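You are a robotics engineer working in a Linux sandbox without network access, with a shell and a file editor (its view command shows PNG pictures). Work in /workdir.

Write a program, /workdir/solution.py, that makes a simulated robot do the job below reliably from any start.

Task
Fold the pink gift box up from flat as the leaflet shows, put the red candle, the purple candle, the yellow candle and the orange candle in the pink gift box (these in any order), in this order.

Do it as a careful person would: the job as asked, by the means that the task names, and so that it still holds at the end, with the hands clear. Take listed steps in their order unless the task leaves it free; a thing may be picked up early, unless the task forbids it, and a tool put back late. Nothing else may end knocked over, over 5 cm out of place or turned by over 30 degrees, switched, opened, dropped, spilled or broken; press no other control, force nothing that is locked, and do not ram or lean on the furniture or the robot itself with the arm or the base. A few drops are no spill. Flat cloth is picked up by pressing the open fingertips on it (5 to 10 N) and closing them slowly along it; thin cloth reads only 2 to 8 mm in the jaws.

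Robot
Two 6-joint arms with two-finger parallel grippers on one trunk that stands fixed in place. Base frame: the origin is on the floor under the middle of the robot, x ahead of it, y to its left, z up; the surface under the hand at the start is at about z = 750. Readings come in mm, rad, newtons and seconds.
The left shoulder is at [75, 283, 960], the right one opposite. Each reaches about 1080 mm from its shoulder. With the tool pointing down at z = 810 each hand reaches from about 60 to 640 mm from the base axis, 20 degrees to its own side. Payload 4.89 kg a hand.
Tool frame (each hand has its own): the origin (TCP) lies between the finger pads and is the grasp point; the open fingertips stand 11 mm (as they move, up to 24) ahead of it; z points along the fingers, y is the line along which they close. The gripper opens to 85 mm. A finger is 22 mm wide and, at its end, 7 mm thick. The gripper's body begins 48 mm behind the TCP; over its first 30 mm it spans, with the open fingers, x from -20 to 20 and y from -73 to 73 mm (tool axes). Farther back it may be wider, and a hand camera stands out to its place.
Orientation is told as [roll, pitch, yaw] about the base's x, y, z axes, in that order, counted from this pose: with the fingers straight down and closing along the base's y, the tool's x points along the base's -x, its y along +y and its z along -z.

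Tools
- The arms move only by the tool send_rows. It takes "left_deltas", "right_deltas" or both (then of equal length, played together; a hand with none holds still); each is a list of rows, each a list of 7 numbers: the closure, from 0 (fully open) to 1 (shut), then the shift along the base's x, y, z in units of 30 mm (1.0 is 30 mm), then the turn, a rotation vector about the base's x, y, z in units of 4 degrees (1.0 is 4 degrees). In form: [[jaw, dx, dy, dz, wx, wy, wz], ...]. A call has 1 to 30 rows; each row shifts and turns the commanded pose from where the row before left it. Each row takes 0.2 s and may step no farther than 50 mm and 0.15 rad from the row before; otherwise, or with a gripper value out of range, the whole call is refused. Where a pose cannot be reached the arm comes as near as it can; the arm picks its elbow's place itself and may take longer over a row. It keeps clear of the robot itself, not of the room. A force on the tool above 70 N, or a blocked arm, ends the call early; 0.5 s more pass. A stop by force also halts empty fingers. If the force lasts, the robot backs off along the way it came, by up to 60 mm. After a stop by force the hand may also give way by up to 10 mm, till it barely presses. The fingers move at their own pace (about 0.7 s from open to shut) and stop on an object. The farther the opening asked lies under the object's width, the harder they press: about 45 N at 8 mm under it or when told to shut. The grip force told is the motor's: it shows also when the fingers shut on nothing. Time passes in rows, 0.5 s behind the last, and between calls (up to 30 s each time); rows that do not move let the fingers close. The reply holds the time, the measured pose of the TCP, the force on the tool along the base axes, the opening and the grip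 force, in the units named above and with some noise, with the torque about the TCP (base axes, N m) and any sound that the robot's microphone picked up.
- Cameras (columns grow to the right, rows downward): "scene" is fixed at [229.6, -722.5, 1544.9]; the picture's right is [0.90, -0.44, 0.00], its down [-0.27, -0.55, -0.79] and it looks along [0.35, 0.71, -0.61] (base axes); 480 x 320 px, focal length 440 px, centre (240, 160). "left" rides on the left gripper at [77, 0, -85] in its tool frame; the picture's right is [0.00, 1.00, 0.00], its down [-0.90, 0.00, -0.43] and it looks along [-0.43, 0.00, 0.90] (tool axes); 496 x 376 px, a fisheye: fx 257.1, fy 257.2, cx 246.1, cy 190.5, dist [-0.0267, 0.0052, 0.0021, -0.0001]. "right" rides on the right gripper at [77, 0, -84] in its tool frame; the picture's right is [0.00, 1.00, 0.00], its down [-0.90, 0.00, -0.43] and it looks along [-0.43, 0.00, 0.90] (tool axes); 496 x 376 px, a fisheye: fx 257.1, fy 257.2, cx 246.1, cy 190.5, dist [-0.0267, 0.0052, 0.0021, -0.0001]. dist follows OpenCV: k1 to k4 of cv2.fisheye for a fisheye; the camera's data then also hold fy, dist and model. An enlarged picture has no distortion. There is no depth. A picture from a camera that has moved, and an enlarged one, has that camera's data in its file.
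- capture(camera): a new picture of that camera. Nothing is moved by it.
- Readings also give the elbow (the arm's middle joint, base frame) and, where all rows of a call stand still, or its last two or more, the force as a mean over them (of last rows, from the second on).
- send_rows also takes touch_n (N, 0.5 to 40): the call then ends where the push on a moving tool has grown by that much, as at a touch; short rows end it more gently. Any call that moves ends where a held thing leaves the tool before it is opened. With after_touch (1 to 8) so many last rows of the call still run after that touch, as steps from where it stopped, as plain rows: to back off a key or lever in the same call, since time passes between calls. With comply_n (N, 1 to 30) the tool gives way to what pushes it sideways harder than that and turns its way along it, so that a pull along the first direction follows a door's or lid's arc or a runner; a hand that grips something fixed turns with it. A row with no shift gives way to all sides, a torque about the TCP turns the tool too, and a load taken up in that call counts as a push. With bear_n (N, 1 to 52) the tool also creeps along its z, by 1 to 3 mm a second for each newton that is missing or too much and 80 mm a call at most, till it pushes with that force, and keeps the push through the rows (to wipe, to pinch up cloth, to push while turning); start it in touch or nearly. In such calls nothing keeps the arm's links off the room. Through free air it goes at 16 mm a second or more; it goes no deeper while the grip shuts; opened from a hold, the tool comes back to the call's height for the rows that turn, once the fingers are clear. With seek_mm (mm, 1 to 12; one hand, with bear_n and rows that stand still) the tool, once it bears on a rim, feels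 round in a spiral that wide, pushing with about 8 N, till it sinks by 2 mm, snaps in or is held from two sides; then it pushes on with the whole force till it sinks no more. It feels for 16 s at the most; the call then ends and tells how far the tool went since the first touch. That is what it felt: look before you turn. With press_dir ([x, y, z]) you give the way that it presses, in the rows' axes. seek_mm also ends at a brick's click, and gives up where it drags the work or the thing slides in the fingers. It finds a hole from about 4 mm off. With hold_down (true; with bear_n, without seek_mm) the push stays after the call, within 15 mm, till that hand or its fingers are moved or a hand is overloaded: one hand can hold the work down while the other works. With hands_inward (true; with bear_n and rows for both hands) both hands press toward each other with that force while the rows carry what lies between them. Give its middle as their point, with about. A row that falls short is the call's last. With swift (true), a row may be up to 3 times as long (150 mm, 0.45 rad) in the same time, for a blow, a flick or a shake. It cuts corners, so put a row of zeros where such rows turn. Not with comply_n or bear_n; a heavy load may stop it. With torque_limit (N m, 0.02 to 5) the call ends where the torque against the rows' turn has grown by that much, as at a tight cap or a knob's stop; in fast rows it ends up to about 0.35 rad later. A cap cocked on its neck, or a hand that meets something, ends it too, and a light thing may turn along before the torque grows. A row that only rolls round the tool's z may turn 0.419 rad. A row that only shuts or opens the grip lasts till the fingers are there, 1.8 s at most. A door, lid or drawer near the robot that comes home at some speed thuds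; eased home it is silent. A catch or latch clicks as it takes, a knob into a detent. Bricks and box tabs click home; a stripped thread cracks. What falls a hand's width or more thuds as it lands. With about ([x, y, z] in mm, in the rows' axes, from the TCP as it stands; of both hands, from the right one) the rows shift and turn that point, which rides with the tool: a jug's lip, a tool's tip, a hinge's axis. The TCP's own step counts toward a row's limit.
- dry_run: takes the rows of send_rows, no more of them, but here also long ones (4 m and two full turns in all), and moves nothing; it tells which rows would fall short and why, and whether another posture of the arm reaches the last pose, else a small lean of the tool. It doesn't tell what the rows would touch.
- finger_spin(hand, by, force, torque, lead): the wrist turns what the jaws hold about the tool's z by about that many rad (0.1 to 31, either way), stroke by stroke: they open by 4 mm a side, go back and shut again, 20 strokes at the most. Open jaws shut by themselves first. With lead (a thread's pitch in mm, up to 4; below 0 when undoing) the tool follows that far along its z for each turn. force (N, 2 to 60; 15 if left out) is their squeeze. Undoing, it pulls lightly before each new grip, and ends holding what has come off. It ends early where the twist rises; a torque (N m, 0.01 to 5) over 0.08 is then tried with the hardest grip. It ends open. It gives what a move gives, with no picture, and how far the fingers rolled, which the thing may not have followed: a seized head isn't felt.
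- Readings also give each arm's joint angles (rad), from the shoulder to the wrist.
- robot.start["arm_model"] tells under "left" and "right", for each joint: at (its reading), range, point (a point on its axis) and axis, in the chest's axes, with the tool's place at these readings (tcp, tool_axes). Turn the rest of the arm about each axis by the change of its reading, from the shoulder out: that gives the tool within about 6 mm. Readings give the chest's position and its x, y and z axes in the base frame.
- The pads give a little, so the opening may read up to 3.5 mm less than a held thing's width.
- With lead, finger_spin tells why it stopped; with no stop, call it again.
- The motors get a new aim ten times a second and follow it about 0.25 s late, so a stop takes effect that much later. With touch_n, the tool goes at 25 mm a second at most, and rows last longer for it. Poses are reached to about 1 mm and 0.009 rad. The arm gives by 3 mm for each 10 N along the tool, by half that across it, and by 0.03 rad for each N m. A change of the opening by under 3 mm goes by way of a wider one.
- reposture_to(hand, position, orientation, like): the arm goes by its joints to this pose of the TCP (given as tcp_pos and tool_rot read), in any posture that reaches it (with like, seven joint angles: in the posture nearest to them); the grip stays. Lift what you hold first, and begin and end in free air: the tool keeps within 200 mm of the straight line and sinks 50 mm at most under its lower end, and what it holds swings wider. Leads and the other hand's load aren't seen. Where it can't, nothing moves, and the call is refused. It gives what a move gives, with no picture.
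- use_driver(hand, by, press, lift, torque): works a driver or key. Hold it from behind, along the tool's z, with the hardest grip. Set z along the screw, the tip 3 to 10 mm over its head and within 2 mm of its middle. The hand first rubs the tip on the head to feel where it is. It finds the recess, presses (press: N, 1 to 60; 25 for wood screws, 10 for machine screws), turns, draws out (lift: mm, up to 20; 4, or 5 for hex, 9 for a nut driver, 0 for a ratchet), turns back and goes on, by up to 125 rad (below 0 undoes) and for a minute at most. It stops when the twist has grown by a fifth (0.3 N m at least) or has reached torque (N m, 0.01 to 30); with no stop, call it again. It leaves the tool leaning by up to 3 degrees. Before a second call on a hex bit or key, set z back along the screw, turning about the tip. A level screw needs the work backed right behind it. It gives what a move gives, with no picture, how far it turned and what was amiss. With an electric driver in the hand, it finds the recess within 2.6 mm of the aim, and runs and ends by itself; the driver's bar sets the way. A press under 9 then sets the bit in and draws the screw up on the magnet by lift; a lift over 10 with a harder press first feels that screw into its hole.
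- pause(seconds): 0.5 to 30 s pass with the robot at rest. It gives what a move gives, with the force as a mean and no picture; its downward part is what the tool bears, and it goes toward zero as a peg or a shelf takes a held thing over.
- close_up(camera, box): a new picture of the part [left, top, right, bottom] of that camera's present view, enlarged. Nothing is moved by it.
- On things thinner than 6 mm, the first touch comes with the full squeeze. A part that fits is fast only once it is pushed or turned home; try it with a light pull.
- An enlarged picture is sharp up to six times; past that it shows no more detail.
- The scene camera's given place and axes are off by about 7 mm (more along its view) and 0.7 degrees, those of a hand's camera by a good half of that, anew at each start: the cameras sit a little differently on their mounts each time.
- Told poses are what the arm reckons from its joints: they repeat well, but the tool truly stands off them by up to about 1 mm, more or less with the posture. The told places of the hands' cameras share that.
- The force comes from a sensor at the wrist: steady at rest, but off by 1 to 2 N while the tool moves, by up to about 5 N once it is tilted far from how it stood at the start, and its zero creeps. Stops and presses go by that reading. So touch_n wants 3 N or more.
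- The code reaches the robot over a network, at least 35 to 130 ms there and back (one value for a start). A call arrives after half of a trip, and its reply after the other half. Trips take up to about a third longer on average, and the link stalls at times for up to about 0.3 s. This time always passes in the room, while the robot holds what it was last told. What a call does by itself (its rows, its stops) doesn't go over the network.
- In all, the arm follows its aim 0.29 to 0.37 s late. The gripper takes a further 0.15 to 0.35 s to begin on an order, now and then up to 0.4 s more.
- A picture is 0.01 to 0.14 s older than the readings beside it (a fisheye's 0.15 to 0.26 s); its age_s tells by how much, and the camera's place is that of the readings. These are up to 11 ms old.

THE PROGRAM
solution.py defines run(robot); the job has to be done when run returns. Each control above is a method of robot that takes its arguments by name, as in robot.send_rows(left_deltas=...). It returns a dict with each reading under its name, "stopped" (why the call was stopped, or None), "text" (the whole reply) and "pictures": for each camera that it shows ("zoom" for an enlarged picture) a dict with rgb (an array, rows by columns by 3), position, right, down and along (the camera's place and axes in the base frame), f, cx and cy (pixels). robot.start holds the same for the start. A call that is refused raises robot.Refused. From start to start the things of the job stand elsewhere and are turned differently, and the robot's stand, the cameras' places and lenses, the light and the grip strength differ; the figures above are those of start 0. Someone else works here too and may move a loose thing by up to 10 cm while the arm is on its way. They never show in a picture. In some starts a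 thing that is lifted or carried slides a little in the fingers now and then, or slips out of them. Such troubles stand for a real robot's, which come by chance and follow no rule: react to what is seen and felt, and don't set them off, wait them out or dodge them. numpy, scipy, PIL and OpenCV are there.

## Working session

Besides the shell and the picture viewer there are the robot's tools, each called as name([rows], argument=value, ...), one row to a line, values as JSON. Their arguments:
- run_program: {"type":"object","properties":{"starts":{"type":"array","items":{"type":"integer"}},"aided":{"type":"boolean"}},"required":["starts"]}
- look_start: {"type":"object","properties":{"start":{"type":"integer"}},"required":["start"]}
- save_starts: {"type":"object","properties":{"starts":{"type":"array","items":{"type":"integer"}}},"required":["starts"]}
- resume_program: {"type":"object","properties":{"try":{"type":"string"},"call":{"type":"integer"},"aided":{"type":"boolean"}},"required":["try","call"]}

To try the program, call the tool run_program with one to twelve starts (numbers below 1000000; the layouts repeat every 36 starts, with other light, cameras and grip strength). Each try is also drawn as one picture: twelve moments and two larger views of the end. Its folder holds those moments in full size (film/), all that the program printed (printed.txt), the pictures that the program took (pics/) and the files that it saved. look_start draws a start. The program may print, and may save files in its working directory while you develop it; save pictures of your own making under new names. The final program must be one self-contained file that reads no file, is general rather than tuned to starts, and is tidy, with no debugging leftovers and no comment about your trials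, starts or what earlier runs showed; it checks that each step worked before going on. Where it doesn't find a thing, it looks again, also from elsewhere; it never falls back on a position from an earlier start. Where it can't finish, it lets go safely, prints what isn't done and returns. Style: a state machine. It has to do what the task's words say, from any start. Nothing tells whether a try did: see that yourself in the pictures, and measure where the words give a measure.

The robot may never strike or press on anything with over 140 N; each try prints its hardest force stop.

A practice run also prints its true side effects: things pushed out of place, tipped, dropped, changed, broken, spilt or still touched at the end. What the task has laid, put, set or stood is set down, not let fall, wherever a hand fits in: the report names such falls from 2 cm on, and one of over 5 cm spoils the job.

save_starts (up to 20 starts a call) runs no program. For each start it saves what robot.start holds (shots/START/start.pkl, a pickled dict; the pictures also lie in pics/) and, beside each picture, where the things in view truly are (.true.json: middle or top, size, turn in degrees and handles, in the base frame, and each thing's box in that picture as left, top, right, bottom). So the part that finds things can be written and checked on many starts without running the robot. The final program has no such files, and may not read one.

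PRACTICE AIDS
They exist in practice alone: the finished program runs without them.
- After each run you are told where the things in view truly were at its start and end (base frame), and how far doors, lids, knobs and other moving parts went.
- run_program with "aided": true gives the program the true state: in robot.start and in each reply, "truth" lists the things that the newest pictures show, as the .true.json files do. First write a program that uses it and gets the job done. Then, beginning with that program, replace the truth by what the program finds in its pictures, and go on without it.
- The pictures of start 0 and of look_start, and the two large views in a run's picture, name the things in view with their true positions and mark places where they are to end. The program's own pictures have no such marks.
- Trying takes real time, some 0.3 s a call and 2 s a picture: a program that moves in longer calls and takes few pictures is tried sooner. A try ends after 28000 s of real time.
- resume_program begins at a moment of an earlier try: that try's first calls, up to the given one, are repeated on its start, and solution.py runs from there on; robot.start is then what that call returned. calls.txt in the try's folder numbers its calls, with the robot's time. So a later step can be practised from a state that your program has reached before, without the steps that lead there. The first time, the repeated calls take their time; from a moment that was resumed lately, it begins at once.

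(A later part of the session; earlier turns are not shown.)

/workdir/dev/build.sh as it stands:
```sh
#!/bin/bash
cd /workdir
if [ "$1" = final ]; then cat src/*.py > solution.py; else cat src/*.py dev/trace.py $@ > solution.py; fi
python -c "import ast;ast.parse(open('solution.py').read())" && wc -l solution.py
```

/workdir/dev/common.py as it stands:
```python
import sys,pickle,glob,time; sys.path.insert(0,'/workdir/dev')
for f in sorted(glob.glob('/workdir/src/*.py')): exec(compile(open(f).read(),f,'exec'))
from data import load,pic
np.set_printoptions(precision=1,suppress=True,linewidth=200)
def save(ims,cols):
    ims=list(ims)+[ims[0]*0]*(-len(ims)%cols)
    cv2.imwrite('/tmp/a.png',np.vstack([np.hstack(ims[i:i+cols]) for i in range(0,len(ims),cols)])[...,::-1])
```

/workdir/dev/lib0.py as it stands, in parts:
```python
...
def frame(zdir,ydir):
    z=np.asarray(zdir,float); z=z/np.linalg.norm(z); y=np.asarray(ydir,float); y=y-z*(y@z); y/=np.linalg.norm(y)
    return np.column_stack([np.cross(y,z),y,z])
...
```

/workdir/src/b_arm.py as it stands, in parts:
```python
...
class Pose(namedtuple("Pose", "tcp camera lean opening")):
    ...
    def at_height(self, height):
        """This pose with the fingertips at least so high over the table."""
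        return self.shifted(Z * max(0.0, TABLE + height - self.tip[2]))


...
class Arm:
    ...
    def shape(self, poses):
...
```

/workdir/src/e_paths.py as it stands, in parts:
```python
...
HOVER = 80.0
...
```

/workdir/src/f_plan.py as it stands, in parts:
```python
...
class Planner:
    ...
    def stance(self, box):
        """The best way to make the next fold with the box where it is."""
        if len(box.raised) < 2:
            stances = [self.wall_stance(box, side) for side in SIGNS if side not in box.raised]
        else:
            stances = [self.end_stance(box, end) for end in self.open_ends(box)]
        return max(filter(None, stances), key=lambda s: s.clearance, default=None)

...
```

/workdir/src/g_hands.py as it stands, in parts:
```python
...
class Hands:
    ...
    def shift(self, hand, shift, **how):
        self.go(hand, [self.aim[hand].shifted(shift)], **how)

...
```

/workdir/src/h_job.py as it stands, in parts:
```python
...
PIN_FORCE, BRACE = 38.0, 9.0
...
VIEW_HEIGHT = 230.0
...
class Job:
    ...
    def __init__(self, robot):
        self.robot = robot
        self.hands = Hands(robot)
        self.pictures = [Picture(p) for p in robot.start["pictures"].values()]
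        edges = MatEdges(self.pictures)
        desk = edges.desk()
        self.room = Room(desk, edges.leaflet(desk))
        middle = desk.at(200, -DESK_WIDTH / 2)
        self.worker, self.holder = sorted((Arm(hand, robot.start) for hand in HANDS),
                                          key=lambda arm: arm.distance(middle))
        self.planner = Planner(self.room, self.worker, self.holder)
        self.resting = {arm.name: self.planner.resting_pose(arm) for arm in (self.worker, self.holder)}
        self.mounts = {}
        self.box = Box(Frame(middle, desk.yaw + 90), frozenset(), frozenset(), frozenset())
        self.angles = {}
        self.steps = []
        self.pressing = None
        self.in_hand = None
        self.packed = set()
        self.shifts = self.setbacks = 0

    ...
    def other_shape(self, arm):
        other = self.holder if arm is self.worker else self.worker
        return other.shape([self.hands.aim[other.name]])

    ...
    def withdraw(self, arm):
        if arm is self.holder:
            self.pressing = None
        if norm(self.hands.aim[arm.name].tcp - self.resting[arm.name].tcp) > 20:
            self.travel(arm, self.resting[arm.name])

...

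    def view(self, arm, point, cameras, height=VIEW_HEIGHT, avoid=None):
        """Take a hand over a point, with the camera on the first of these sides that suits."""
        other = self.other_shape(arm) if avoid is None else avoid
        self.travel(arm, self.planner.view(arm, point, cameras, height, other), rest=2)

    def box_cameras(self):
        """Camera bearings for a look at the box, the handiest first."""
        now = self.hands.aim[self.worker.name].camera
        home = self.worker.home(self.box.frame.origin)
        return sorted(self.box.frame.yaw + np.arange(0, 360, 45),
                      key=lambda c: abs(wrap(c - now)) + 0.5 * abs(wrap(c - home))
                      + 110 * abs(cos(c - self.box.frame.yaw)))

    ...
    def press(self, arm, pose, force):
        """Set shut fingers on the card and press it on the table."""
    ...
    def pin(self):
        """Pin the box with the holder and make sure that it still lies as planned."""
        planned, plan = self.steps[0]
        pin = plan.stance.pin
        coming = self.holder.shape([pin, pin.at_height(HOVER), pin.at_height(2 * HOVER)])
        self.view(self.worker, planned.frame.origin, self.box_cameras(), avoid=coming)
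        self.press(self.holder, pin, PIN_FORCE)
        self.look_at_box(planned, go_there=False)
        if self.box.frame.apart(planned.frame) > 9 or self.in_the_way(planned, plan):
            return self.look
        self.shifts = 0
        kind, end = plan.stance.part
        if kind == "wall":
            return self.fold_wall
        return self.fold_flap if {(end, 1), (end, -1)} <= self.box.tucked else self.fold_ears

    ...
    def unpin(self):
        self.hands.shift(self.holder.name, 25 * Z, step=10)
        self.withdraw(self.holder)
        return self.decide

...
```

```bash
cd /workdir; python - <<'E'
p='/workdir/src/h_job.py'; s=open(p).read()
s=s.replace('''    def view(self, arm, point, cameras, height=VIEW_HEIGHT, avoid=None):
        """Take a hand over a point, with the camera on the first of these sides that suits."""
        other = self.other_shape(arm) if avoid is None else avoid
''','''    def view(self, arm, point, cameras, height=VIEW_HEIGHT):
        """Take a hand over a point, with the camera on the first of these sides that suits."""
        other = self.other_shape(arm)
        if self.pinning:
            other = self.holder.shape([self.pinning.at_height(h) for h in (0, 40, HOVER, 1.5 * HOVER)])
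''')
s=s.replace('''        pin = plan.stance.pin
        coming = self.holder.shape([pin, pin.at_height(HOVER), pin.at_height(2 * HOVER)])
        self.view(self.worker, planned.frame.origin, self.box_cameras(), avoid=coming)
        self.press(self.holder, pin, PIN_FORCE)
''','''        self.pinning = plan.stance.pin
        self.view(self.worker, planned.frame.origin, self.box_cameras())
        self.press(self.holder, self.pinning, PIN_FORCE)
''')
s=s.replace('''        if arm is self.holder:
            self.pressing = None
''','''        if arm is self.holder:
            self.pinning = None
''').replace('''        self.pressing = None
        self.in_hand = None
''','''        self.pinning = self.pressing = self.in_hand = None
''')
s=s.replace('''        self.hands.shift(self.holder.name, 25 * Z, step=10)
''','')
open(p,'w').write(s)
E
dev/build.sh; export OMP_NUM_THREADS=1 OPENBLAS_NUM_THREADS=1; nohup python dev/mock.py $(seq 0 35) > /tmp/o1 2>&1 &
```

```text
1759 solution.py
```

run_program(starts=[3,2,22,1], aided=true)

```text
start 3: the program ran to its end; ended at 866 s after 340 calls; force stops 5, the hardest at 70 N; side effects: none; picture: runs/038_start3/film.png
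truly, at the start (base frame, mm): pink gift box middle [496.0, 197.0, 751.0], turned -110.0 degrees; red candle middle [525.0, 496.0, 769.0], turned -157.0 degrees; pink gift box inside top [500.0, 195.0, 753.0], turned -110.0 degrees; purple candle middle [725.0, 350.0, 769.0], turned 96.0 degrees; yellow candle middle [408.0, -153.0, 769.0], turned 86.0 degrees; orange candle middle [556.0, -116.0, 769.0], turned -178.0 degrees; pink gift box left front ear middle [451.0, 345.0, 751.0], turned to 0.0 degrees (shut 90.0, open 0.0); pink gift box left outer wall middle [538.0, 314.0, 751.0], turned to 0.0 degrees (shut 90.0, open 0.0); pink gift box left wall top middle [548.0, 342.0, 751.0], turned to 0.0 degrees (shut 90.0, open 0.0); pink gift box left inner wall middle [558.0, 370.0, 751.0], turned to 0.0 degrees (shut 90.0, open 0.0); pink gift box front wall middle [408.0, 228.0, 751.0], turned to 0.0 degrees (shut 90.0, open 0.0); pink gift box right back ear middle [541.0, 49.0, 751.0], turned to 0.0 degrees (shut 90.0, open 0.0); pink gift box right inner wall middle [434.0, 23.0, 751.0], turned to 0.0 degrees (shut 90.0, open 0.0); pink gift box right wall top middle [444.0, 51.0, 751.0], turned to 0.0 degrees (shut 90.0, open 0.0); pink gift box right outer wall middle [454.0, 79.0, 751.0], turned to 0.0 degrees (shut 90.0, open 0.0); pink gift box left back ear middle [624.0, 283.0, 751.0], turned to 0.0 degrees (shut 90.0, open 0.0)
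truly, at the end (base frame, mm): pink gift box middle [485.0, 203.0, 751.0], turned 4.0 degrees; red candle middle [444.0, 228.0, 772.0], turned -118.0 degrees; pink gift box inside top [485.0, 207.0, 753.0], turned 4.0 degrees; purple candle middle [518.0, 182.0, 772.0], turned 44.0 degrees; yellow candle middle [515.0, 238.0, 772.0], turned 78.0 degrees; orange candle middle [447.0, 169.0, 772.0], turned 107.0 degrees; pink gift box left wall top middle [390.0, 196.0, 805.0], turned to 87.9 degrees (shut 90.0, open 0.0); pink gift box left outer wall middle [387.0, 196.0, 778.0], turned to 89.5 degrees (shut 90.0, open 0.0); pink gift box left inner wall middle [394.0, 196.0, 779.0], turned to 91.3 degrees (shut 90.0, open 0.0); pink gift box back wall middle [480.0, 270.0, 778.0], turned to 89.4 degrees (shut 90.0, open 0.0); pink gift box front wall middle [490.0, 137.0, 778.0], turned to 91.2 degrees (shut 90.0, open 0.0); pink gift box right wall top middle [580.0, 210.0, 805.0], turned to 86.6 degrees (shut 90.0, open 0.0); pink gift box right inner wall middle [576.0, 209.0, 779.0], turned to 92.6 degrees (shut 90.0, open 0.0); pink gift box right outer wall middle [583.0, 210.0, 778.0], turned to 89.5 degrees (shut 90.0, open 0.0)
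truly, parts that move: pink gift box left front ear turns from 90 (shut) to 0 (open) degrees: 0 at the start, -50.7 to 143.6 on the way, 89.6 at the end; pink gift box left outer wall turns from 90 (shut) to 0 (open) degrees: 0 at the start, -0.1 to 90.5 on the way, 89.5 at the end; pink gift box left wall top turns from 90 (shut) to 0 (open) degrees: 0 at the start, 0 to 98.3 on the way, 87.9 at the end; pink gift box left inner wall turns from 90 (shut) to 0 (open) degrees: 0 at the start, 0 to 108.2 on the way, 91.3 at the end; pink gift box front wall turns from 90 (shut) to 0 (open) degrees: 0 at the start, 0 to 152.4 on the way, 91.2 at the end; pink gift box right back ear turns from 90 (shut) to 0 (open) degrees: 0 at the start, -35.1 to 141.3 on the way, 89.6 at the end; pink gift box right inner wall turns from 90 (shut) to 0 (open) degrees: 0 at the start, 0 to 107.7 on the way, 92.6 at the end; pink gift box right wall top turns from 90 (shut) to 0 (open) degrees: 0 at the start, -0.1 to 98.6 on the way, 86.6 at the end
setback in fold_wall: left hand: stopped in row 5 (left hand): the force on the tool passed its limit at 70 N (the readings are from after the stop); the commanded pose is now the measured one
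setback in fold_wall: left hand: stopped in row 5 (left hand): the force on the tool passed its limit at 70 N (the readings are from after the stop); the commanded pose is now the measured one
setback in fold_wall: left hand: stopped in row 5 (left hand): the force on the tool passed its limit at 70 N (the readings are from after the stop); the commanded pose is now the measured one
setback in fold_wall: left hand: stopped in row 3 (left hand): the force on the tool passed its limit at 70 N (the readings are from after the stop); the commanded pose is now the measured one
setback in fold_ears: a stroke was stopped: stopped in row 8 (right hand): the force on the tool passed its limit at 70 N (the readings are from after the stop); the commanded pose is now the measured one
done
t 866.1 real 1420

start 2: the program ran to its end; ended at 530 s after 205 calls; force stops 0; side effects: none; picture: runs/038_start2/film.png
truly, at the start (base frame, mm): pink gift box middle [822.0, -457.0, 751.0], turned -139.0 degrees; red candle middle [1006.0, -243.0, 769.0], turned 10.0 degrees; pink gift box inside top [825.0, -460.0, 753.0], turned -139.0 degrees; purple candle middle [867.0, -182.0, 769.0], turned -86.0 degrees; yellow candle middle [486.0, -486.0, 769.0], turned 11.0 degrees; orange candle middle [572.0, -563.0, 769.0], turned 92.0 degrees; green t-shirt middle [414.0, -801.0, 781.0], its own corners (two of the hem, then the upper outer ends) [[370.0, -805.0, 752.0], [419.0, -772.0, 751.0], [452.0, -718.0, 751.0], [406.0, -861.0, 751.0]], the middle of its top edge [473.0, -770.0, 769.0], 20% lying open; pink gift box right inner wall middle [683.0, -577.0, 751.0], turned to 0.0 degrees (shut 90.0, open 0.0); pink gift box right wall top middle [705.0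, -558.0, 751.0], turned to 0.0 degrees (shut 90.0, open 0.0); pink gift box right front ear middle [668.0, -469.0, 751.0], turned to 0.0 degrees (shut 90.0, open 0.0); pink gift box right outer wall middle [727.0, -539.0, 751.0], turned to 0.0 degrees (shut 90.0, open 0.0); pink gift box right back ear middle [788.0, -608.0, 751.0], turned to 0.0 degrees (shut 90.0, open 0.0)
truly, at the end (base frame, mm): pink gift box middle [732.0, -346.0, 751.0], turned -141.0 degrees; red candle middle [1006.0, -243.0, 769.0], turned 10.0 degrees; pink gift box inside top [734.0, -349.0, 753.0], turned -141.0 degrees; purple candle middle [863.0, -105.0, 769.0], turned -81.0 degrees; yellow candle middle [486.0, -486.0, 769.0], turned 11.0 degrees; orange candle middle [572.0, -563.0, 769.0], turned 92.0 degrees; green t-shirt middle [414.0, -801.0, 781.0], its own corners (two of the hem, then the upper outer ends) [[370.0, -805.0, 752.0], [419.0, -772.0, 751.0], [452.0, -718.0, 751.0], [406.0, -861.0, 751.0]], the middle of its top edge [473.0, -770.0, 769.0], 20% lying open; pink gift box right inner wall middle [588.0, -461.0, 752.0], turned to -0.0 degrees (shut 90.0, open 0.0); pink gift box right wall top middle [611.0, -443.0, 752.0], turned to -0.0 degrees (shut 90.0, open 0.0)
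truly, parts that move: pink gift box right inner wall turns from 90 (shut) to 0 (open) degrees: 0 at the start, 0 to 0 on the way, -0 at the end; pink gift box right wall top turns from 90 (shut) to 0 (open) degrees: 0 at the start, 0 to 0 on the way, -0 at the end; pink gift box right front ear turns from 90 (shut) to 0 (open) degrees: 0 at the start, 0 to 0 on the way, 0 at the end; pink gift box right outer wall turns from 90 (shut) to 0 (open) degrees: 0 at the start, 0 to 0.5 on the way, 0 at the end; pink gift box right back ear turns from 90 (shut) to 0 (open) degrees: 0 at the start, 0 to 0.2 on the way, 0.2 at the end; pink gift box front wall turns from 90 (shut) to 0 (open) degrees: 0 at the start, 0 to 0.3 on the way, 0.2 at the end; pink gift box back wall turns from 90 (shut) to 0 (open) degrees: 0 at the start, 0 to 0.2 on the way, 0.2 at the end; pink gift box left front ear turns from 90 (shut) to 0 (open) degrees: 0 at the start, 0 to 0 on the way, 0 at the end
setback in pin: left hand: fell short
setback in pin: left hand: fell short
setback in look: left hand: fell short
setback in pin: left hand: fell short
setback in pin: left hand: fell short
setback in pin: left hand: fell short
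setback in pin: left hand: fell short
setback in pin: left hand: fell short
setback in pin: left hand: fell short
setback in pin: left hand: fell short
setback in pin: left hand: fell short
setback in pin: left hand: fell short
setback in pin: left hand: fell short
setback in look: left hand: fell short
setback in pin: left hand: fell short
not done: the box is not folded; the red candle is not in the box; the purple candle is not in the box; the yellow candle is not in the box; the orange candle is not in the box
t 530.0 real 748

start 22: the program ran to its end; ended at 564 s after 211 calls; force stops 0; side effects: none; picture: runs/038_start22/film.png
truly, at the start (base frame, mm): pink gift box middle [790.0, 341.0, 751.0], turned 96.0 degrees; red candle middle [926.0, 596.0, 769.0], turned -149.0 degrees; pink gift box inside top [787.0, 340.0, 753.0], turned 96.0 degrees; purple candle middle [694.0, 590.0, 769.0], turned -154.0 degrees; yellow candle middle [679.0, -66.0, 769.0], turned -17.0 degrees; orange candle middle [763.0, -29.0, 769.0], turned 92.0 degrees; pink gift box right back ear middle [687.0, 455.0, 751.0], turned to 0.0 degrees (shut 90.0, open 0.0); pink gift box left back ear middle [712.0, 208.0, 751.0], turned to 0.0 degrees (shut 90.0, open 0.0); pink gift box back wall middle [698.0, 331.0, 751.0], turned to 0.0 degrees (shut 90.0, open 0.0); pink gift box right inner wall middle [772.0, 524.0, 751.0], turned to 0.0 degrees (shut 90.0, open 0.0); pink gift box left inner wall middle [809.0, 157.0, 751.0], turned to 0.0 degrees (shut 90.0, open 0.0); pink gift box right wall top middle [775.0, 495.0, 751.0], turned to 0.0 degrees (shut 90.0, open 0.0); pink gift box right outer wall middle [778.0, 465.0, 751.0], turned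 to 0.0 degrees (shut 90.0, open 0.0); pink gift box left wall top middle [806.0, 187.0, 751.0], turned to 0.0 degrees (shut 90.0, open 0.0); pink gift box left outer wall middle [803.0, 216.0, 751.0], turned to 0.0 degrees (shut 90.0, open 0.0); green t-shirt middle [810.0, -224.0, 781.0], its own corners (two of the hem, then the upper outer ends) [[781.0, -258.0, 752.0], [792.0, -200.0, 751.0], [777.0, -138.0, 751.0], [846.0, -272.0, 751.0]], the middle of its top edge [829.0, -160.0, 769.0], 20% lying open
truly, at the end (base frame, mm): pink gift box middle [782.0, 330.0, 751.0], turned 95.0 degrees; red candle middle [926.0, 596.0, 769.0], turned -149.0 degrees; pink gift box inside top [778.0, 329.0, 753.0], turned 95.0 degrees; purple candle middle [694.0, 590.0, 769.0], turned -154.0 degrees; yellow candle middle [679.0, -66.0, 769.0], turned -17.0 degrees; orange candle middle [763.0, -29.0, 769.0], turned 92.0 degrees; pink gift box right back ear middle [679.0, 445.0, 752.0], turned to 0.2 degrees (shut 90.0, open 0.0)
truly, parts that move: pink gift box right back ear turns from 90 (shut) to 0 (open) degrees: 0 at the start, 0 to 0.2 on the way, 0.2 at the end; pink gift box left back ear turns from 90 (shut) to 0 (open) degrees: 0 at the start, 0 to 0.1 on the way, 0.1 at the end; pink gift box back wall turns from 90 (shut) to 0 (open) degrees: 0 at the start, 0 to 0.2 on the way, 0.2 at the end; pink gift box right inner wall turns from 90 (shut) to 0 (open) degrees: 0 at the start, 0 to 0 on the way, 0 at the end; pink gift box left inner wall turns from 90 (shut) to 0 (open) degrees: 0 at the start, 0 to 0 on the way, -0 at the end; pink gift box right wall top turns from 90 (shut) to 0 (open) degrees: 0 at the start, 0 to 0 on the way, -0 at the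 end; pink gift box right outer wall turns from 90 (shut) to 0 (open) degrees: 0 at the start, 0 to 0.2 on the way, 0 at the end; pink gift box left wall top turns from 90 (shut) to 0 (open) degrees: 0 at the start, 0 to 0 on the way, -0 at the end
setback in pin: right hand: fell short
setback in pin: right hand: fell short
setback in pin: right hand: fell short
setback in pin: right hand: fell short
setback in look: right hand: fell short
setback in pin: right hand: fell short
setback in pin: right hand: fell short
setback in fold_wall: right hand: fell short
setback in fold_wall: right hand: fell short
setback in pin: right hand: fell short
setback in fold_wall: right hand: fell short
setback in pin: right hand: fell short
setback in fold_wall: right hand: fell short
setback in pin: right hand: fell short
setback in pin: right hand: fell short
not done: the box is not folded; the red candle is not in the box; the purple candle is not in the box; the yellow candle is not in the box; the orange candle is not in the box
t 563.9 real 749

start 1: the program ran to its end; ended at 643 s after 271 calls; force stops 0; side effects: none; picture: runs/038_start1/film.png
truly, at the start (base frame, mm): pink gift box middle [695.0, -394.0, 751.0], turned -107.0 degrees; red candle middle [648.0, -190.0, 769.0], turned 79.0 degrees; pink gift box inside top [699.0, -395.0, 753.0], turned -107.0 degrees; purple candle middle [733.0, -149.0, 769.0], turned 71.0 degrees; yellow candle middle [574.0, -643.0, 769.0], turned 65.0 degrees; orange candle middle [418.0, -614.0, 769.0], turned 8.0 degrees; green t-shirt middle [308.0, -766.0, 781.0], its own corners (two of the hem, then the upper outer ends) [[264.0, -770.0, 752.0], [313.0, -737.0, 751.0], [346.0, -683.0, 751.0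], [300.0, -826.0, 751.0]], the middle of its top edge [367.0, -734.0, 769.0], 20% lying open; pink gift box left front ear middle [645.0, -247.0, 751.0], turned to 0.0 degrees (shut 90.0, open 0.0); pink gift box left inner wall middle [751.0, -218.0, 751.0], turned to 0.0 degrees (shut 90.0, open 0.0); pink gift box left wall top middle [742.0, -246.0, 751.0], turned to 0.0 degrees (shut 90.0, open 0.0); pink gift box left outer wall middle [733.0, -274.0, 751.0], turned to 0.0 degrees (shut 90.0, open 0.0); pink gift box front wall middle [606.0, -366.0, 751.0], turned to 0.0 degrees (shut 90.0, open 0.0); pink gift box left back ear middle [820.0, -302.0, 751.0], turned to 0.0 degrees (shut 90.0, open 0.0); white laundry tray middle [559.0, -1051.0, 790.0], turned -135.0 degrees
truly, at the end (base frame, mm): pink gift box middle [668.0, -375.0, 751.0], turned -105.0 degrees; red candle middle [889.0, -202.0, 769.0], turned 72.0 degrees; pink gift box inside top [672.0, -376.0, 753.0], turned -105.0 degrees; purple candle middle [764.0, -109.0, 769.0], turned 73.0 degrees; yellow candle middle [574.0, -643.0, 769.0], turned 65.0 degrees; orange candle middle [418.0, -614.0, 769.0], turned 8.0 degrees; pink gift box back wall middle [734.0, -393.0, 778.0], turned to 85.5 degrees (shut 90.0, open 0.0); pink gift box right back ear middle [707.0, -514.0, 776.0], turned to -12.3 degrees (shut 90.0, open 0.0); pink gift box left back ear middle [773.0, -276.0, 776.0], turned to -12.3 degrees (shut 90.0, open 0.0); pink gift box front wall middle [578.0, -351.0, 752.0], turned to 0.3 degrees (shut 90.0, open 0.0); pink gift box right outer wall middle [635.0, -496.0, 752.0], turned to 0.2 degrees (shut 90.0, open 0.0); pink gift box left outer wall middle [701.0, -255.0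, 752.0], turned to 0.1 degrees (shut 90.0, open 0.0); pink gift box right wall top middle [627.0, -525.0, 752.0], turned to -0.1 degrees (shut 90.0, open 0.0); pink gift box right front ear middle [546.0, -471.0, 752.0], turned to 0.4 degrees (shut 90.0, open 0.0); pink gift box left wall top middle [709.0, -226.0, 752.0], turned to -0.0 degrees (shut 90.0, open 0.0); pink gift box left front ear middle [612.0, -231.0, 752.0], turned to 0.2 degrees (shut 90.0, open 0.0)
truly, parts that move: pink gift box left front ear turns from 90 (shut) to 0 (open) degrees: 0 at the start, 0 to 0.2 on the way, 0.2 at the end; pink gift box left inner wall turns from 90 (shut) to 0 (open) degrees: 0 at the start, 0 to 0 on the way, -0 at the end; pink gift box left wall top turns from 90 (shut) to 0 (open) degrees: 0 at the start, 0 to 0 on the way, -0 at the end; pink gift box left outer wall turns from 90 (shut) to 0 (open) degrees: 0 at the start, 0 to 0.2 on the way, 0.1 at the end; pink gift box front wall turns from 90 (shut) to 0 (open) degrees: 0 at the start, 0 to 0.3 on the way, 0.3 at the end; pink gift box left back ear turns from 90 (shut) to 0 (open) degrees: 0 at the start, -27.9 to 0 on the way, -12.3 at the end; pink gift box right front ear turns from 90 (shut) to 0 (open) degrees: 0 at the start, 0 to 0.4 on the way, 0.4 at the end; pink gift box right outer wall turns from 90 (shut) to 0 (open) degrees: 0 at the start, 0 to 0.2 on the way, 0.2 at the end
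setback in pin: left hand: fell short
setback in pin: left hand: fell short
setback in pin: left hand: fell short
setback in fold_wall: left hand: fell short
setback in fold_wall: left hand: fell short
setback in pin: left hand: fell short
setback in pin: left hand: fell short
setback in look: left hand: fell short
setback in fold_wall: left hand: fell short
setback in pin: left hand: fell short
setback in fold_wall: left hand: fell short
setback in fold_wall: left hand: fell short
setback in fold_wall: left hand: fell short
setback in pin: left hand: fell short
setback in fold_wall: left hand: fell short
the hands could not be taken back: left hand: fell short
not done: the box is not folded; the red candle is not in the box; the purple candle is not in the box; the yellow candle is not in the box; the orange candle is not in the box
t 642.6 real 967
```

```bash
cd /workdir; ls; ls src dev; wc -l src/*; cat /tmp/o1 | cut -c1-260
```

```text
dev
pics
runs
shots
solution.py
src
start0
dev:
build.sh
common.py
data.py
desks.pkl
e1.py
e10.py
e11.py
e12.py
e13.py
e14.py
e15.py
e16.py
e17.py
e18.py
e19.py
e2.py
e20.py
e21.py
e3.py
e4.py
e5.py
e6.py
e7.py
e8.py
e9.py
lib0.py
mock.py
mont.py
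pr.sh
rec.py
rec2.py
rec3.py
rooms.pkl
top.py
trace.py

src:
a_base.py
b_arm.py
c_box.py
d_vision.py
e_paths.py
f_plan.py
g_hands.py
h_job.py
  112 src/a_base.py
  123 src/b_arm.py
   85 src/c_box.py
  286 src/d_vision.py
   87 src/e_paths.py
  403 src/f_plan.py
   99 src/g_hands.py
  494 src/h_job.py
 1689 total
done
0 CCpwpwDpefDpefkkkkk t563 calls 215 pics 33 real 112 
done
1 CpwpwpefCDpefkkkkk t534 calls 207 pics 32 real 52 room -12@survey
done
2 CLpwDpwpefDpefkkkkkk t592 calls 223 pics 34 real 54 
done
3 pwpwCDpefDpefkkkkk t541 calls 203 pics 30 real 59 room 9@fold_flap
done
4 LpwDpwpefDpefkkkkkkkk t596 calls 234 pics 37 real 39 room 7@survey
done
5 CpwpwDpefDpefkkkkk t558 calls 207 pics 30 real 59 room -3@survey
setback in decide: no place from which to fold
setback in decide: no place from which to fold
setback in decide: no place from which to fold
setback in decide: no place from which to fold
setback in decide: no place from which to fold
setback in decide: no place from which to fold
setback in decide: no place from which to fold
setback in decide: no place from which to fold
setback in decide: no place from which to fold
setback in decide: no place from which to fold
setback in decide: no place from which to fold
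setback in decide: no place from which to fold
setback in decide: no place from which to fold
setback in decide: no place from which to fold
setback in decide: no place from which to fold
not done: the box is not folded; the red candle is not in the box; the purple candle is not in the box; the yellow candle is not in the box; the orange candle is not in the box
6 CCpwpwRRRRRRRRRRRRRR t226 calls 111 pics 27 real 279 
done
7 pwDpwpefDpefkkkkk t512 calls 191 pics 27 real 53 room 9@survey
done
8 CLpwDpwpefDpefkkkkkk t575 calls 222 pics 34 real 60 reach 0@pin
not done: the orange candle is not in the box
9 pwpwpefDpefkkkkkkkkkkkkkkkkkkkkkkkkkkkkkkkkkkkkkkkkkkkkkkkkkkkkkkkkkkkkkkkkkkkkkkkkkkkkkkk t2109 calls 1083 pics 251 real 183 room 10@fold_ears
done
10 pwpwpefDpefkkkkk t519 calls 186 pics 26 real 40 room 10@survey
done
11 pwDpwpefDpefkkkkk t512 calls 191 pics 27 real 37 
done
12 pwDpwpefDpefkkkkkk t539 calls 204 pics 30 real 41 reach 0@fold_flap
done
13 pwpwpefDpefkkkkkk t514 calls 195 pics 29 real 41 
done
14 pwDpwpefCDpefkkkkkkkkkkkkkkk t751 calls 323 pics 60 real 55 
done
15 pwpwpefDpefkkkkk t510 calls 186 pics 26 real 35 room 8@fold_flap
done
16 pwpwDpefDpefkkkkk t519 calls 191 pics 27 real 48 room 13@fold_flap
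done
17 CpwDpwpefDpefkkkkk t561 calls 207 pics 30 real 40 
done
18 CCpwpwCDpefDpefkkkkk t592 calls 230 pics 36 real 106 room -4@survey
done
19 CpwpwpefDDDpefkkkkk t567 calls 214 pics 31 real 43 reach 0@fold_ears
done
20 CLpwDpwpefDpefkkkkk t560 calls 210 pics 31 real 44 
done
21 pwDpwpefDpefkkkkk t513 calls 192 pics 27 real 39 
done
22 pwDpwDpefDpefkkkkk t547 calls 202 pics 28 real 39 
done
23 pwpwpefDpefkkkkk t508 calls 185 pics 26 real 38 
done
24 pwDpwpefDpefkkkkk t519 calls 193 pics 27 real 37 room 1@survey
done
25 pwpwpefDpefkkkkk t499 calls 184 pics 26 real 29 
done
26 pwpwpefDpefkkkkk t505 calls 185 pics 26 real 34 
done
27 CpwDpwpefDpefkkkkkk t563 calls 215 pics 33 real 41 room 13@pack
done
28 CpwDpwDpefDpefkkkkk t575 calls 215 pics 31 real 68 room -7@survey
done
29 CLpwpwpefDpefkkkkkk t550 calls 213 pics 33 real 43 
done
30 pwDpwpefDpefkkkkkk t534 calls 203 pics 30 real 49 
done
31 pwpwDpefDpefkkkkk t524 calls 192 pics 27 real 47 
done
32 pwDpwpefDpefkkkkk t532 calls 194 pics 28 real 43 
```

```bash
cd /workdir; cat src/a_base.py src/b_arm.py src/c_box.py
```

```text
"""Fold the pink gift box from flat and put the four candles into it.

One hand, the holder, pins the box to the table while the other, the worker,
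folds it.  Lengths are in mm, angles in degrees, forces in N.  The box's frame
has u along the long walls, v across them and z up from the table.
"""
from collections import namedtuple
from itertools import product

import cv2
import numpy as np
from scipy.optimize import least_squares
from scipy.spatial.transform import Rotation

TABLE = 750.0
X, Y, Z = np.eye(3)
HANDS = ("left", "right")
SIGNS = (1, -1)

# The blank, measured between the middles of its creases.
CARD = 2.8
HALF_U, HALF_V = 98.3, 66.5
WALL, EAR_U = 53.4, 95.0
STRIP, FLAP = 6.8, 111.2
EAR_OUTLINE = ((0, 1.5), (58, 1.5), (62, 5), (62, 35.5), (37, 49), (0, 51.5))

CANDLES = ("red", "purple", "yellow", "orange")
CANDLE_R, CANDLE_H = 24.0, 39.0
DESK_WIDTH = 740.0
LEAFLET_WIDTH, LEAFLET_LENGTH, LEAFLET_LEAN = 420.0, 297.0, 30.0


class Setback(Exception):
    """A step went wrong in a way that a fresh look and a new try may mend."""


# ------------------------------------------------------------------ geometry

def cos(deg):
    return np.cos(np.radians(deg))


def sin(deg):
    return np.sin(np.radians(deg))


def norm(a):
    return np.linalg.norm(a, axis=-1)


def heading(deg):
    """The level unit vector at this angle from x."""
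    return np.array([cos(deg), sin(deg), 0.0])


def bearing(a):
    return float(np.degrees(np.arctan2(a[1], a[0])))


def wrap(deg, period=360.0):
    return (deg + period / 2) % period - period / 2


def rotation(vector):
    """The matrix of a rotation vector in degrees."""
    return Rotation.from_rotvec(np.radians(vector)).as_matrix()


def turn_between(start, end):
    """The rotation vector (degrees, base axes) from one orientation to another."""
    return np.degrees(Rotation.from_matrix(end @ start.T).as_rotvec())


def grid(a, b):
    """Points on the table's level for all pairs of two coordinates."""
    u, v = np.meshgrid(a, b, indexing="ij")
    return np.stack([u, v, np.zeros(u.shape)], -1)


def cuboid_gap(points, low, high):
    """The distance of points from an upright cuboid; below zero inside it."""
    beyond = np.maximum(np.subtract(low, points), np.subtract(points, high))
    return norm(np.maximum(beyond, 0)) + np.minimum(beyond.max(-1), 0)


class Frame:
    """A level frame whose origin lies on the table."""

    def __init__(self, point, yaw):
        self.origin = np.array([point[0], point[1], TABLE])
        self.yaw = float(yaw)
        c, s = cos(yaw), sin(yaw)
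        self.axes = np.array([[c, -s, 0.0], [s, c, 0.0], [0.0, 0.0, 1.0]])
        self.u, self.v = self.axes[:, 0], self.axes[:, 1]

    def at(self, u, v=0.0, z=0.0):
        return self.origin + u * self.u + v * self.v + z * Z

    def out(self, local):
        return self.origin + np.asarray(local) @ self.axes.T

    def into(self, points):
        return (np.asarray(points) - self.origin) @ self.axes

    def moved(self, du=0.0, dv=0.0, dyaw=0.0):
        return Frame(self.at(du, dv), self.yaw + dyaw)

    def apart(self, other):
        """How far the rim of a box in this frame is from that in the other."""
        return norm(self.origin - other.origin) + 2 * abs(wrap(self.yaw - other.yaw))


# ------------------------------------------------------------------ the arms

def finger_length(opening):
    """How far the fingertips stand ahead of the TCP at this opening."""
    return np.sqrt(57.5 ** 2 - (opening / 2 - 5.65) ** 2) - 33.0


def tool_axes(camera, lean):
    """Fingers down, the camera at this bearing, the hand leaning toward the camera."""
    c, s, cl, sl = np.broadcast_arrays(cos(camera), sin(camera), cos(lean), sin(lean))
    rows = ((cl * c, s, -sl * c), (cl * s, -c, -sl * s), (-sl, 0 * c, -cl))
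    return np.stack([np.stack(row, -1) for row in rows], -2)


def along_fingers(camera, lean):
    return -sin(lean) * heading(camera) - cos(lean) * Z


class Pose(namedtuple("Pose", "tcp camera lean opening")):
    """A hand's TCP, its camera's bearing, its lean toward the camera and its opening."""

    @property
    def axes(self):
        return tool_axes(self.camera, self.lean)

    @property
    def tip(self):
        return self.tcp + along_fingers(self.camera, self.lean) * finger_length(self.opening)

    def shifted(self, shift):
        return self._replace(tcp=self.tcp + shift)

    def opened(self, opening):
        return self._replace(opening=opening)

    def at_height(self, height):
        """This pose with the fingertips at least so high over the table."""
        return self.shifted(Z * max(0.0, TABLE + height - self.tip[2]))


def fingertips(point, camera, opening=0.0, lean=0.0):
    """The pose that puts the middle between the fingertips at a point."""
    return Pose(point - along_fingers(camera, lean) * finger_length(opening), camera, lean, opening)


def swing(start, end):
    """Poses at even steps from one to another; the camera turns by the bearings' difference."""
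    shift, turn, lean = end.tcp - start.tcp, end.camera - start.camera, end.lean - start.lean
    count = int(max(norm(shift) / 38, np.hypot(turn, lean) / 7.9)) + 1
    return [Pose(start.tcp + s * shift, start.camera + s * turn, start.lean + s * lean, end.opening)
            for s in np.arange(1, count + 1) / count]


Shape = namedtuple("Shape", "centres radii reachable")


def shape_gap(a, b):
    """The clearance between every pose of one shape and every pose of another."""
    p, q = a.centres.reshape(-1, 3), b.centres.reshape(-1, 3)
    squares = (p ** 2).sum(1)[:, None] + (q ** 2).sum(1) - 2 * p @ q.T
    distance = np.sqrt(np.maximum(squares, 0)).reshape(a.centres.shape[:2] + b.centres.shape[:2])
    return ((distance - b.radii).min(3) - a.radii[:, None]).min(1)


class Arm:
    """Where an arm's links are for given poses of its hand, as spheres."""

    UPPER, FORE, SIDE, WRIST, TOOL = 425.0, 392.0, 134.0, 100.0, 242.0
    # On the hand: x, y when shut, y when open, z from the TCP, radius.
    FINGER = ((4, 6, 48.5, 10, 7), (-4, 6, 48.5, 10, 7), (0, 4, 46.5, -8, 11), (0, 15, 57, -28, 14),
              (0, 29, 58, -46, 17), (0, 46, 59, -67, 19), (0, 15, 19, -66, 21))
    BODY = ((0, 0, 0, -95, 30), (0, 0, 0, -125, 40), (0, 0, 0, -160, 42), (0, 0, 0, -200, 42),
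            (-41, 0, 0, -112, 19), (55, 0, 0, -110, 11), (82, 0, 0, -101, 23))

    def __init__(self, name, start):
        self.name = name
        self.base = np.add(start["chest position"], start["arm_model"][name]["point"][0])
        self.inward = 1.0 if name == "right" else -1.0
        finger = np.array(self.FINGER, float)
        self.hand = np.vstack([finger, finger * (1, -1, -1, 1, 1), self.BODY])

    def distance(self, point):
        return norm((point - self.base)[..., :2])

    def home(self, point):
        """The bearing from a point to this arm's base."""
        return bearing(self.base - point)

    def shape(self, poses):
        tcp, camera, lean, opening = map(np.array, zip(*poses))
        axes, opening = tool_axes(camera, lean), opening[:, None] / 85
        x, z = axes[:, :, 0], axes[:, :, 2]
        wrist3 = tcp - self.TOOL * z
        out = wrist3 - self.base
        radius = np.maximum(norm(out[:, :2]), self.SIDE + 1)
        pan = np.arctan2(out[:, 1], out[:, 0]) - self.inward * np.arcsin(self.SIDE / radius)
        ahead = np.column_stack([np.cos(pan), np.sin(pan), 0 * pan])
        inner = self.inward * np.cross(Z, ahead)
        link = self.inward * np.cross(z, inner)
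        link /= norm(link)[:, None]
        wrist2 = wrist3 - self.WRIST * link
        wrist1 = wrist2 - 127 * inner
        far, high = ((wrist1 - self.base) * ahead).sum(1), wrist1[:, 2] - self.base[2]
        span = np.hypot(far, high)
        bend = (self.UPPER ** 2 + span ** 2 - self.FORE ** 2) / (2 * self.UPPER * span)
        lift = (np.arctan2(high, far) + np.arccos(np.clip(bend, -1, 1)))[:, None]
        elbow = self.base + 7 * inner + self.UPPER * (np.cos(lift) * ahead + np.sin(lift) * Z)
        # The last joint cannot turn the camera straight away from the arm.
        reachable = ((span < self.UPPER + self.FORE - 12) & (span > 170) & (far > 110)
                     & ((link * x).sum(1) < cos(12)))
        shoulder = self.base + 138 * inner
        links = [(wrist3 - 12 * z, 44), (wrist2 + 20 * link, 44), (wrist2 - 18 * link, 44),
                 (wrist1 + 45 * inner, 44), (wrist1 - 28 * inner, 46)]
        links += [(wrist1 + s * (elbow - wrist1), 46) for s in np.arange(1, 7) / 7]
        links += [(elbow, 62), (elbow + 70 * inner, 62), (elbow + 145 * inner, 66)]
        links += [(shoulder + s * (elbow + 131 * inner - shoulder), 58) for s in np.arange(5) / 5]
        hx, shut, wide, hz, radii = self.hand.T
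        local = np.stack(np.broadcast_arrays(hx, shut + (wide - shut) * opening, hz), -1)
        centres = np.concatenate([tcp[:, None] + local @ axes.transpose(0, 2, 1),
                                  np.stack([c for c, _ in links], 1)], 1)
        return Shape(centres, np.concatenate([radii, [r for _, r in links]]), reachable)


# ------------------------------------------------------------------ the box

class Box(namedtuple("Box", "frame raised tucked closed")):
    """The box: its raised walls (by side), tucked ears (by end and side), closed ends."""

    def placed(self, frame):
        return self._replace(frame=frame)

    def with_more(self, **parts):
        return self._replace(**{key: getattr(self, key) | {part} for key, part in parts.items()})

    def facing(self, end):
        """The box's frame, turned so that u points to this end."""
        return self.frame.moved(dyaw=90 - 90 * end)

    def wall_hinge(self, side, u=0.0):
        """The frame on a long wall's crease whose u points outward."""
        return self.frame.moved(u, side * HALF_V, 90 * side)

    def end_hinge(self, end):
        return self.frame.moved(end * HALF_U, 0, 90 - 90 * end)

    def footprint(self):
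        """Cuboids (low, high) in the box's frame that cover all the card."""
        u = {e: HALF_U + (3 if e in self.closed else FLAP + 2) for e in SIGNS}
        cuboids = [((-u[-1], -HALF_V, -9), (u[1], HALF_V, 9))]
        for side in SIGNS:
            ear = {e: EAR_U + (0 if (e, side) in self.tucked else 62) for e in SIGNS}
            v = side * (HALF_V + (WALL if side not in self.raised else (ear[1] + ear[-1]) / 9 - 18))
            cuboids.append(((-ear[-1], min(v, 0), -9), (ear[1], max(v, 0), 9)))
        return cuboids

    def corners(self):
        return np.array([(u, v, 0) for low, high in self.footprint()
                         for u, v in product((low[0], high[0]), (low[1], high[1]))])

    def standing(self, folding=None):
        """Cuboids round the upright card, and round the sweep of a wall being folded."""
        spans = [(side, HALF_V - 2, HALF_V + 5, 55) for side in self.raised]
        if folding:
            spans += [(folding, v, HALF_V + WALL, z) for v, z in ((20, 30), (30, 44), (45, 55))]
        cuboids = []
        for side, v0, v1, z in spans:
            ear = {e: EAR_U + (0 if (e, side) in self.tucked else 62) for e in SIGNS}
            low, high = sorted((side * v0, side * v1))
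            cuboids.append(((-ear[-1], low, -9), (ear[1], high, z)))
        for end in self.closed:
            low, high = sorted((end * (HALF_U - 9), end * (HALF_U + 2)))
            cuboids.append(((low, -HALF_V, -9), (high, HALF_V, 56)))
        return cuboids

    def gap(self, cuboids, points):
        local = self.frame.into(points)
        return np.min([cuboid_gap(local, *c) for c in cuboids] + [999 + 0 * local[..., 0]], 0)

    def panels(self, angles=(87.0, 87.0)):
        """Each piece of card as (corners in the box's frame, whether its place is sure)."""
        pieces = [([(u * HALF_U, v * HALF_V, CARD) for u, v in ((1, 1), (1, -1), (-1, -1), (-1, 1))],
                   False)]
        for side, angle in zip(SIGNS, angles):
            up = side in self.raised
            angle, face = (angle, -CARD / 2) if up else (0.0, CARD / 2)
            along = np.array([0, side * cos(angle), sin(angle)])
            inward = np.array([0, -side * sin(angle), cos(angle)])
            foot = np.array([0, side * HALF_V, CARD / 2]) + face * inward
            pieces.append(([foot + u * EAR_U * X + r * WALL * along
                            for u, r in ((1, 0), (1, 1), (-1, 1), (-1, 0))], True))
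            for end in set(SIGNS) - self.closed:
                bend = 84 if (end, side) in self.tucked else -13 if up else 0
                ear = end * cos(bend) * X + sin(bend) * inward
                pieces.append(([foot + end * EAR_U * X + a * ear + r * along
                                for a, r in EAR_OUTLINE], not up))
        for end in SIGNS:
            if end in self.closed:
                profile = [(CARD / 2, HALF_V, 0), (CARD / 2, HALF_V, 55.5), (-8, HALF_V - 3, 55.5),
                           (-8, HALF_V - 3, 0)]
            else:
                profile = [(0, HALF_V, CARD), (WALL, HALF_V, CARD), (WALL, HALF_V - 3, CARD),
                           (FLAP, HALF_V - 5.5, CARD)]
            for (x0, v0, z0), (x1, v1, z1) in zip(profile, profile[1:]):
                u0, u1 = end * (HALF_U + x0), end * (HALF_U + x1)
                pieces.append(([(u0, v0, z0), (u1, v1, z1), (u1, -v1, z1), (u0, -v0, z0)], True))
        return [(np.array(corners, float), sure) for corners, sure in pieces]
```

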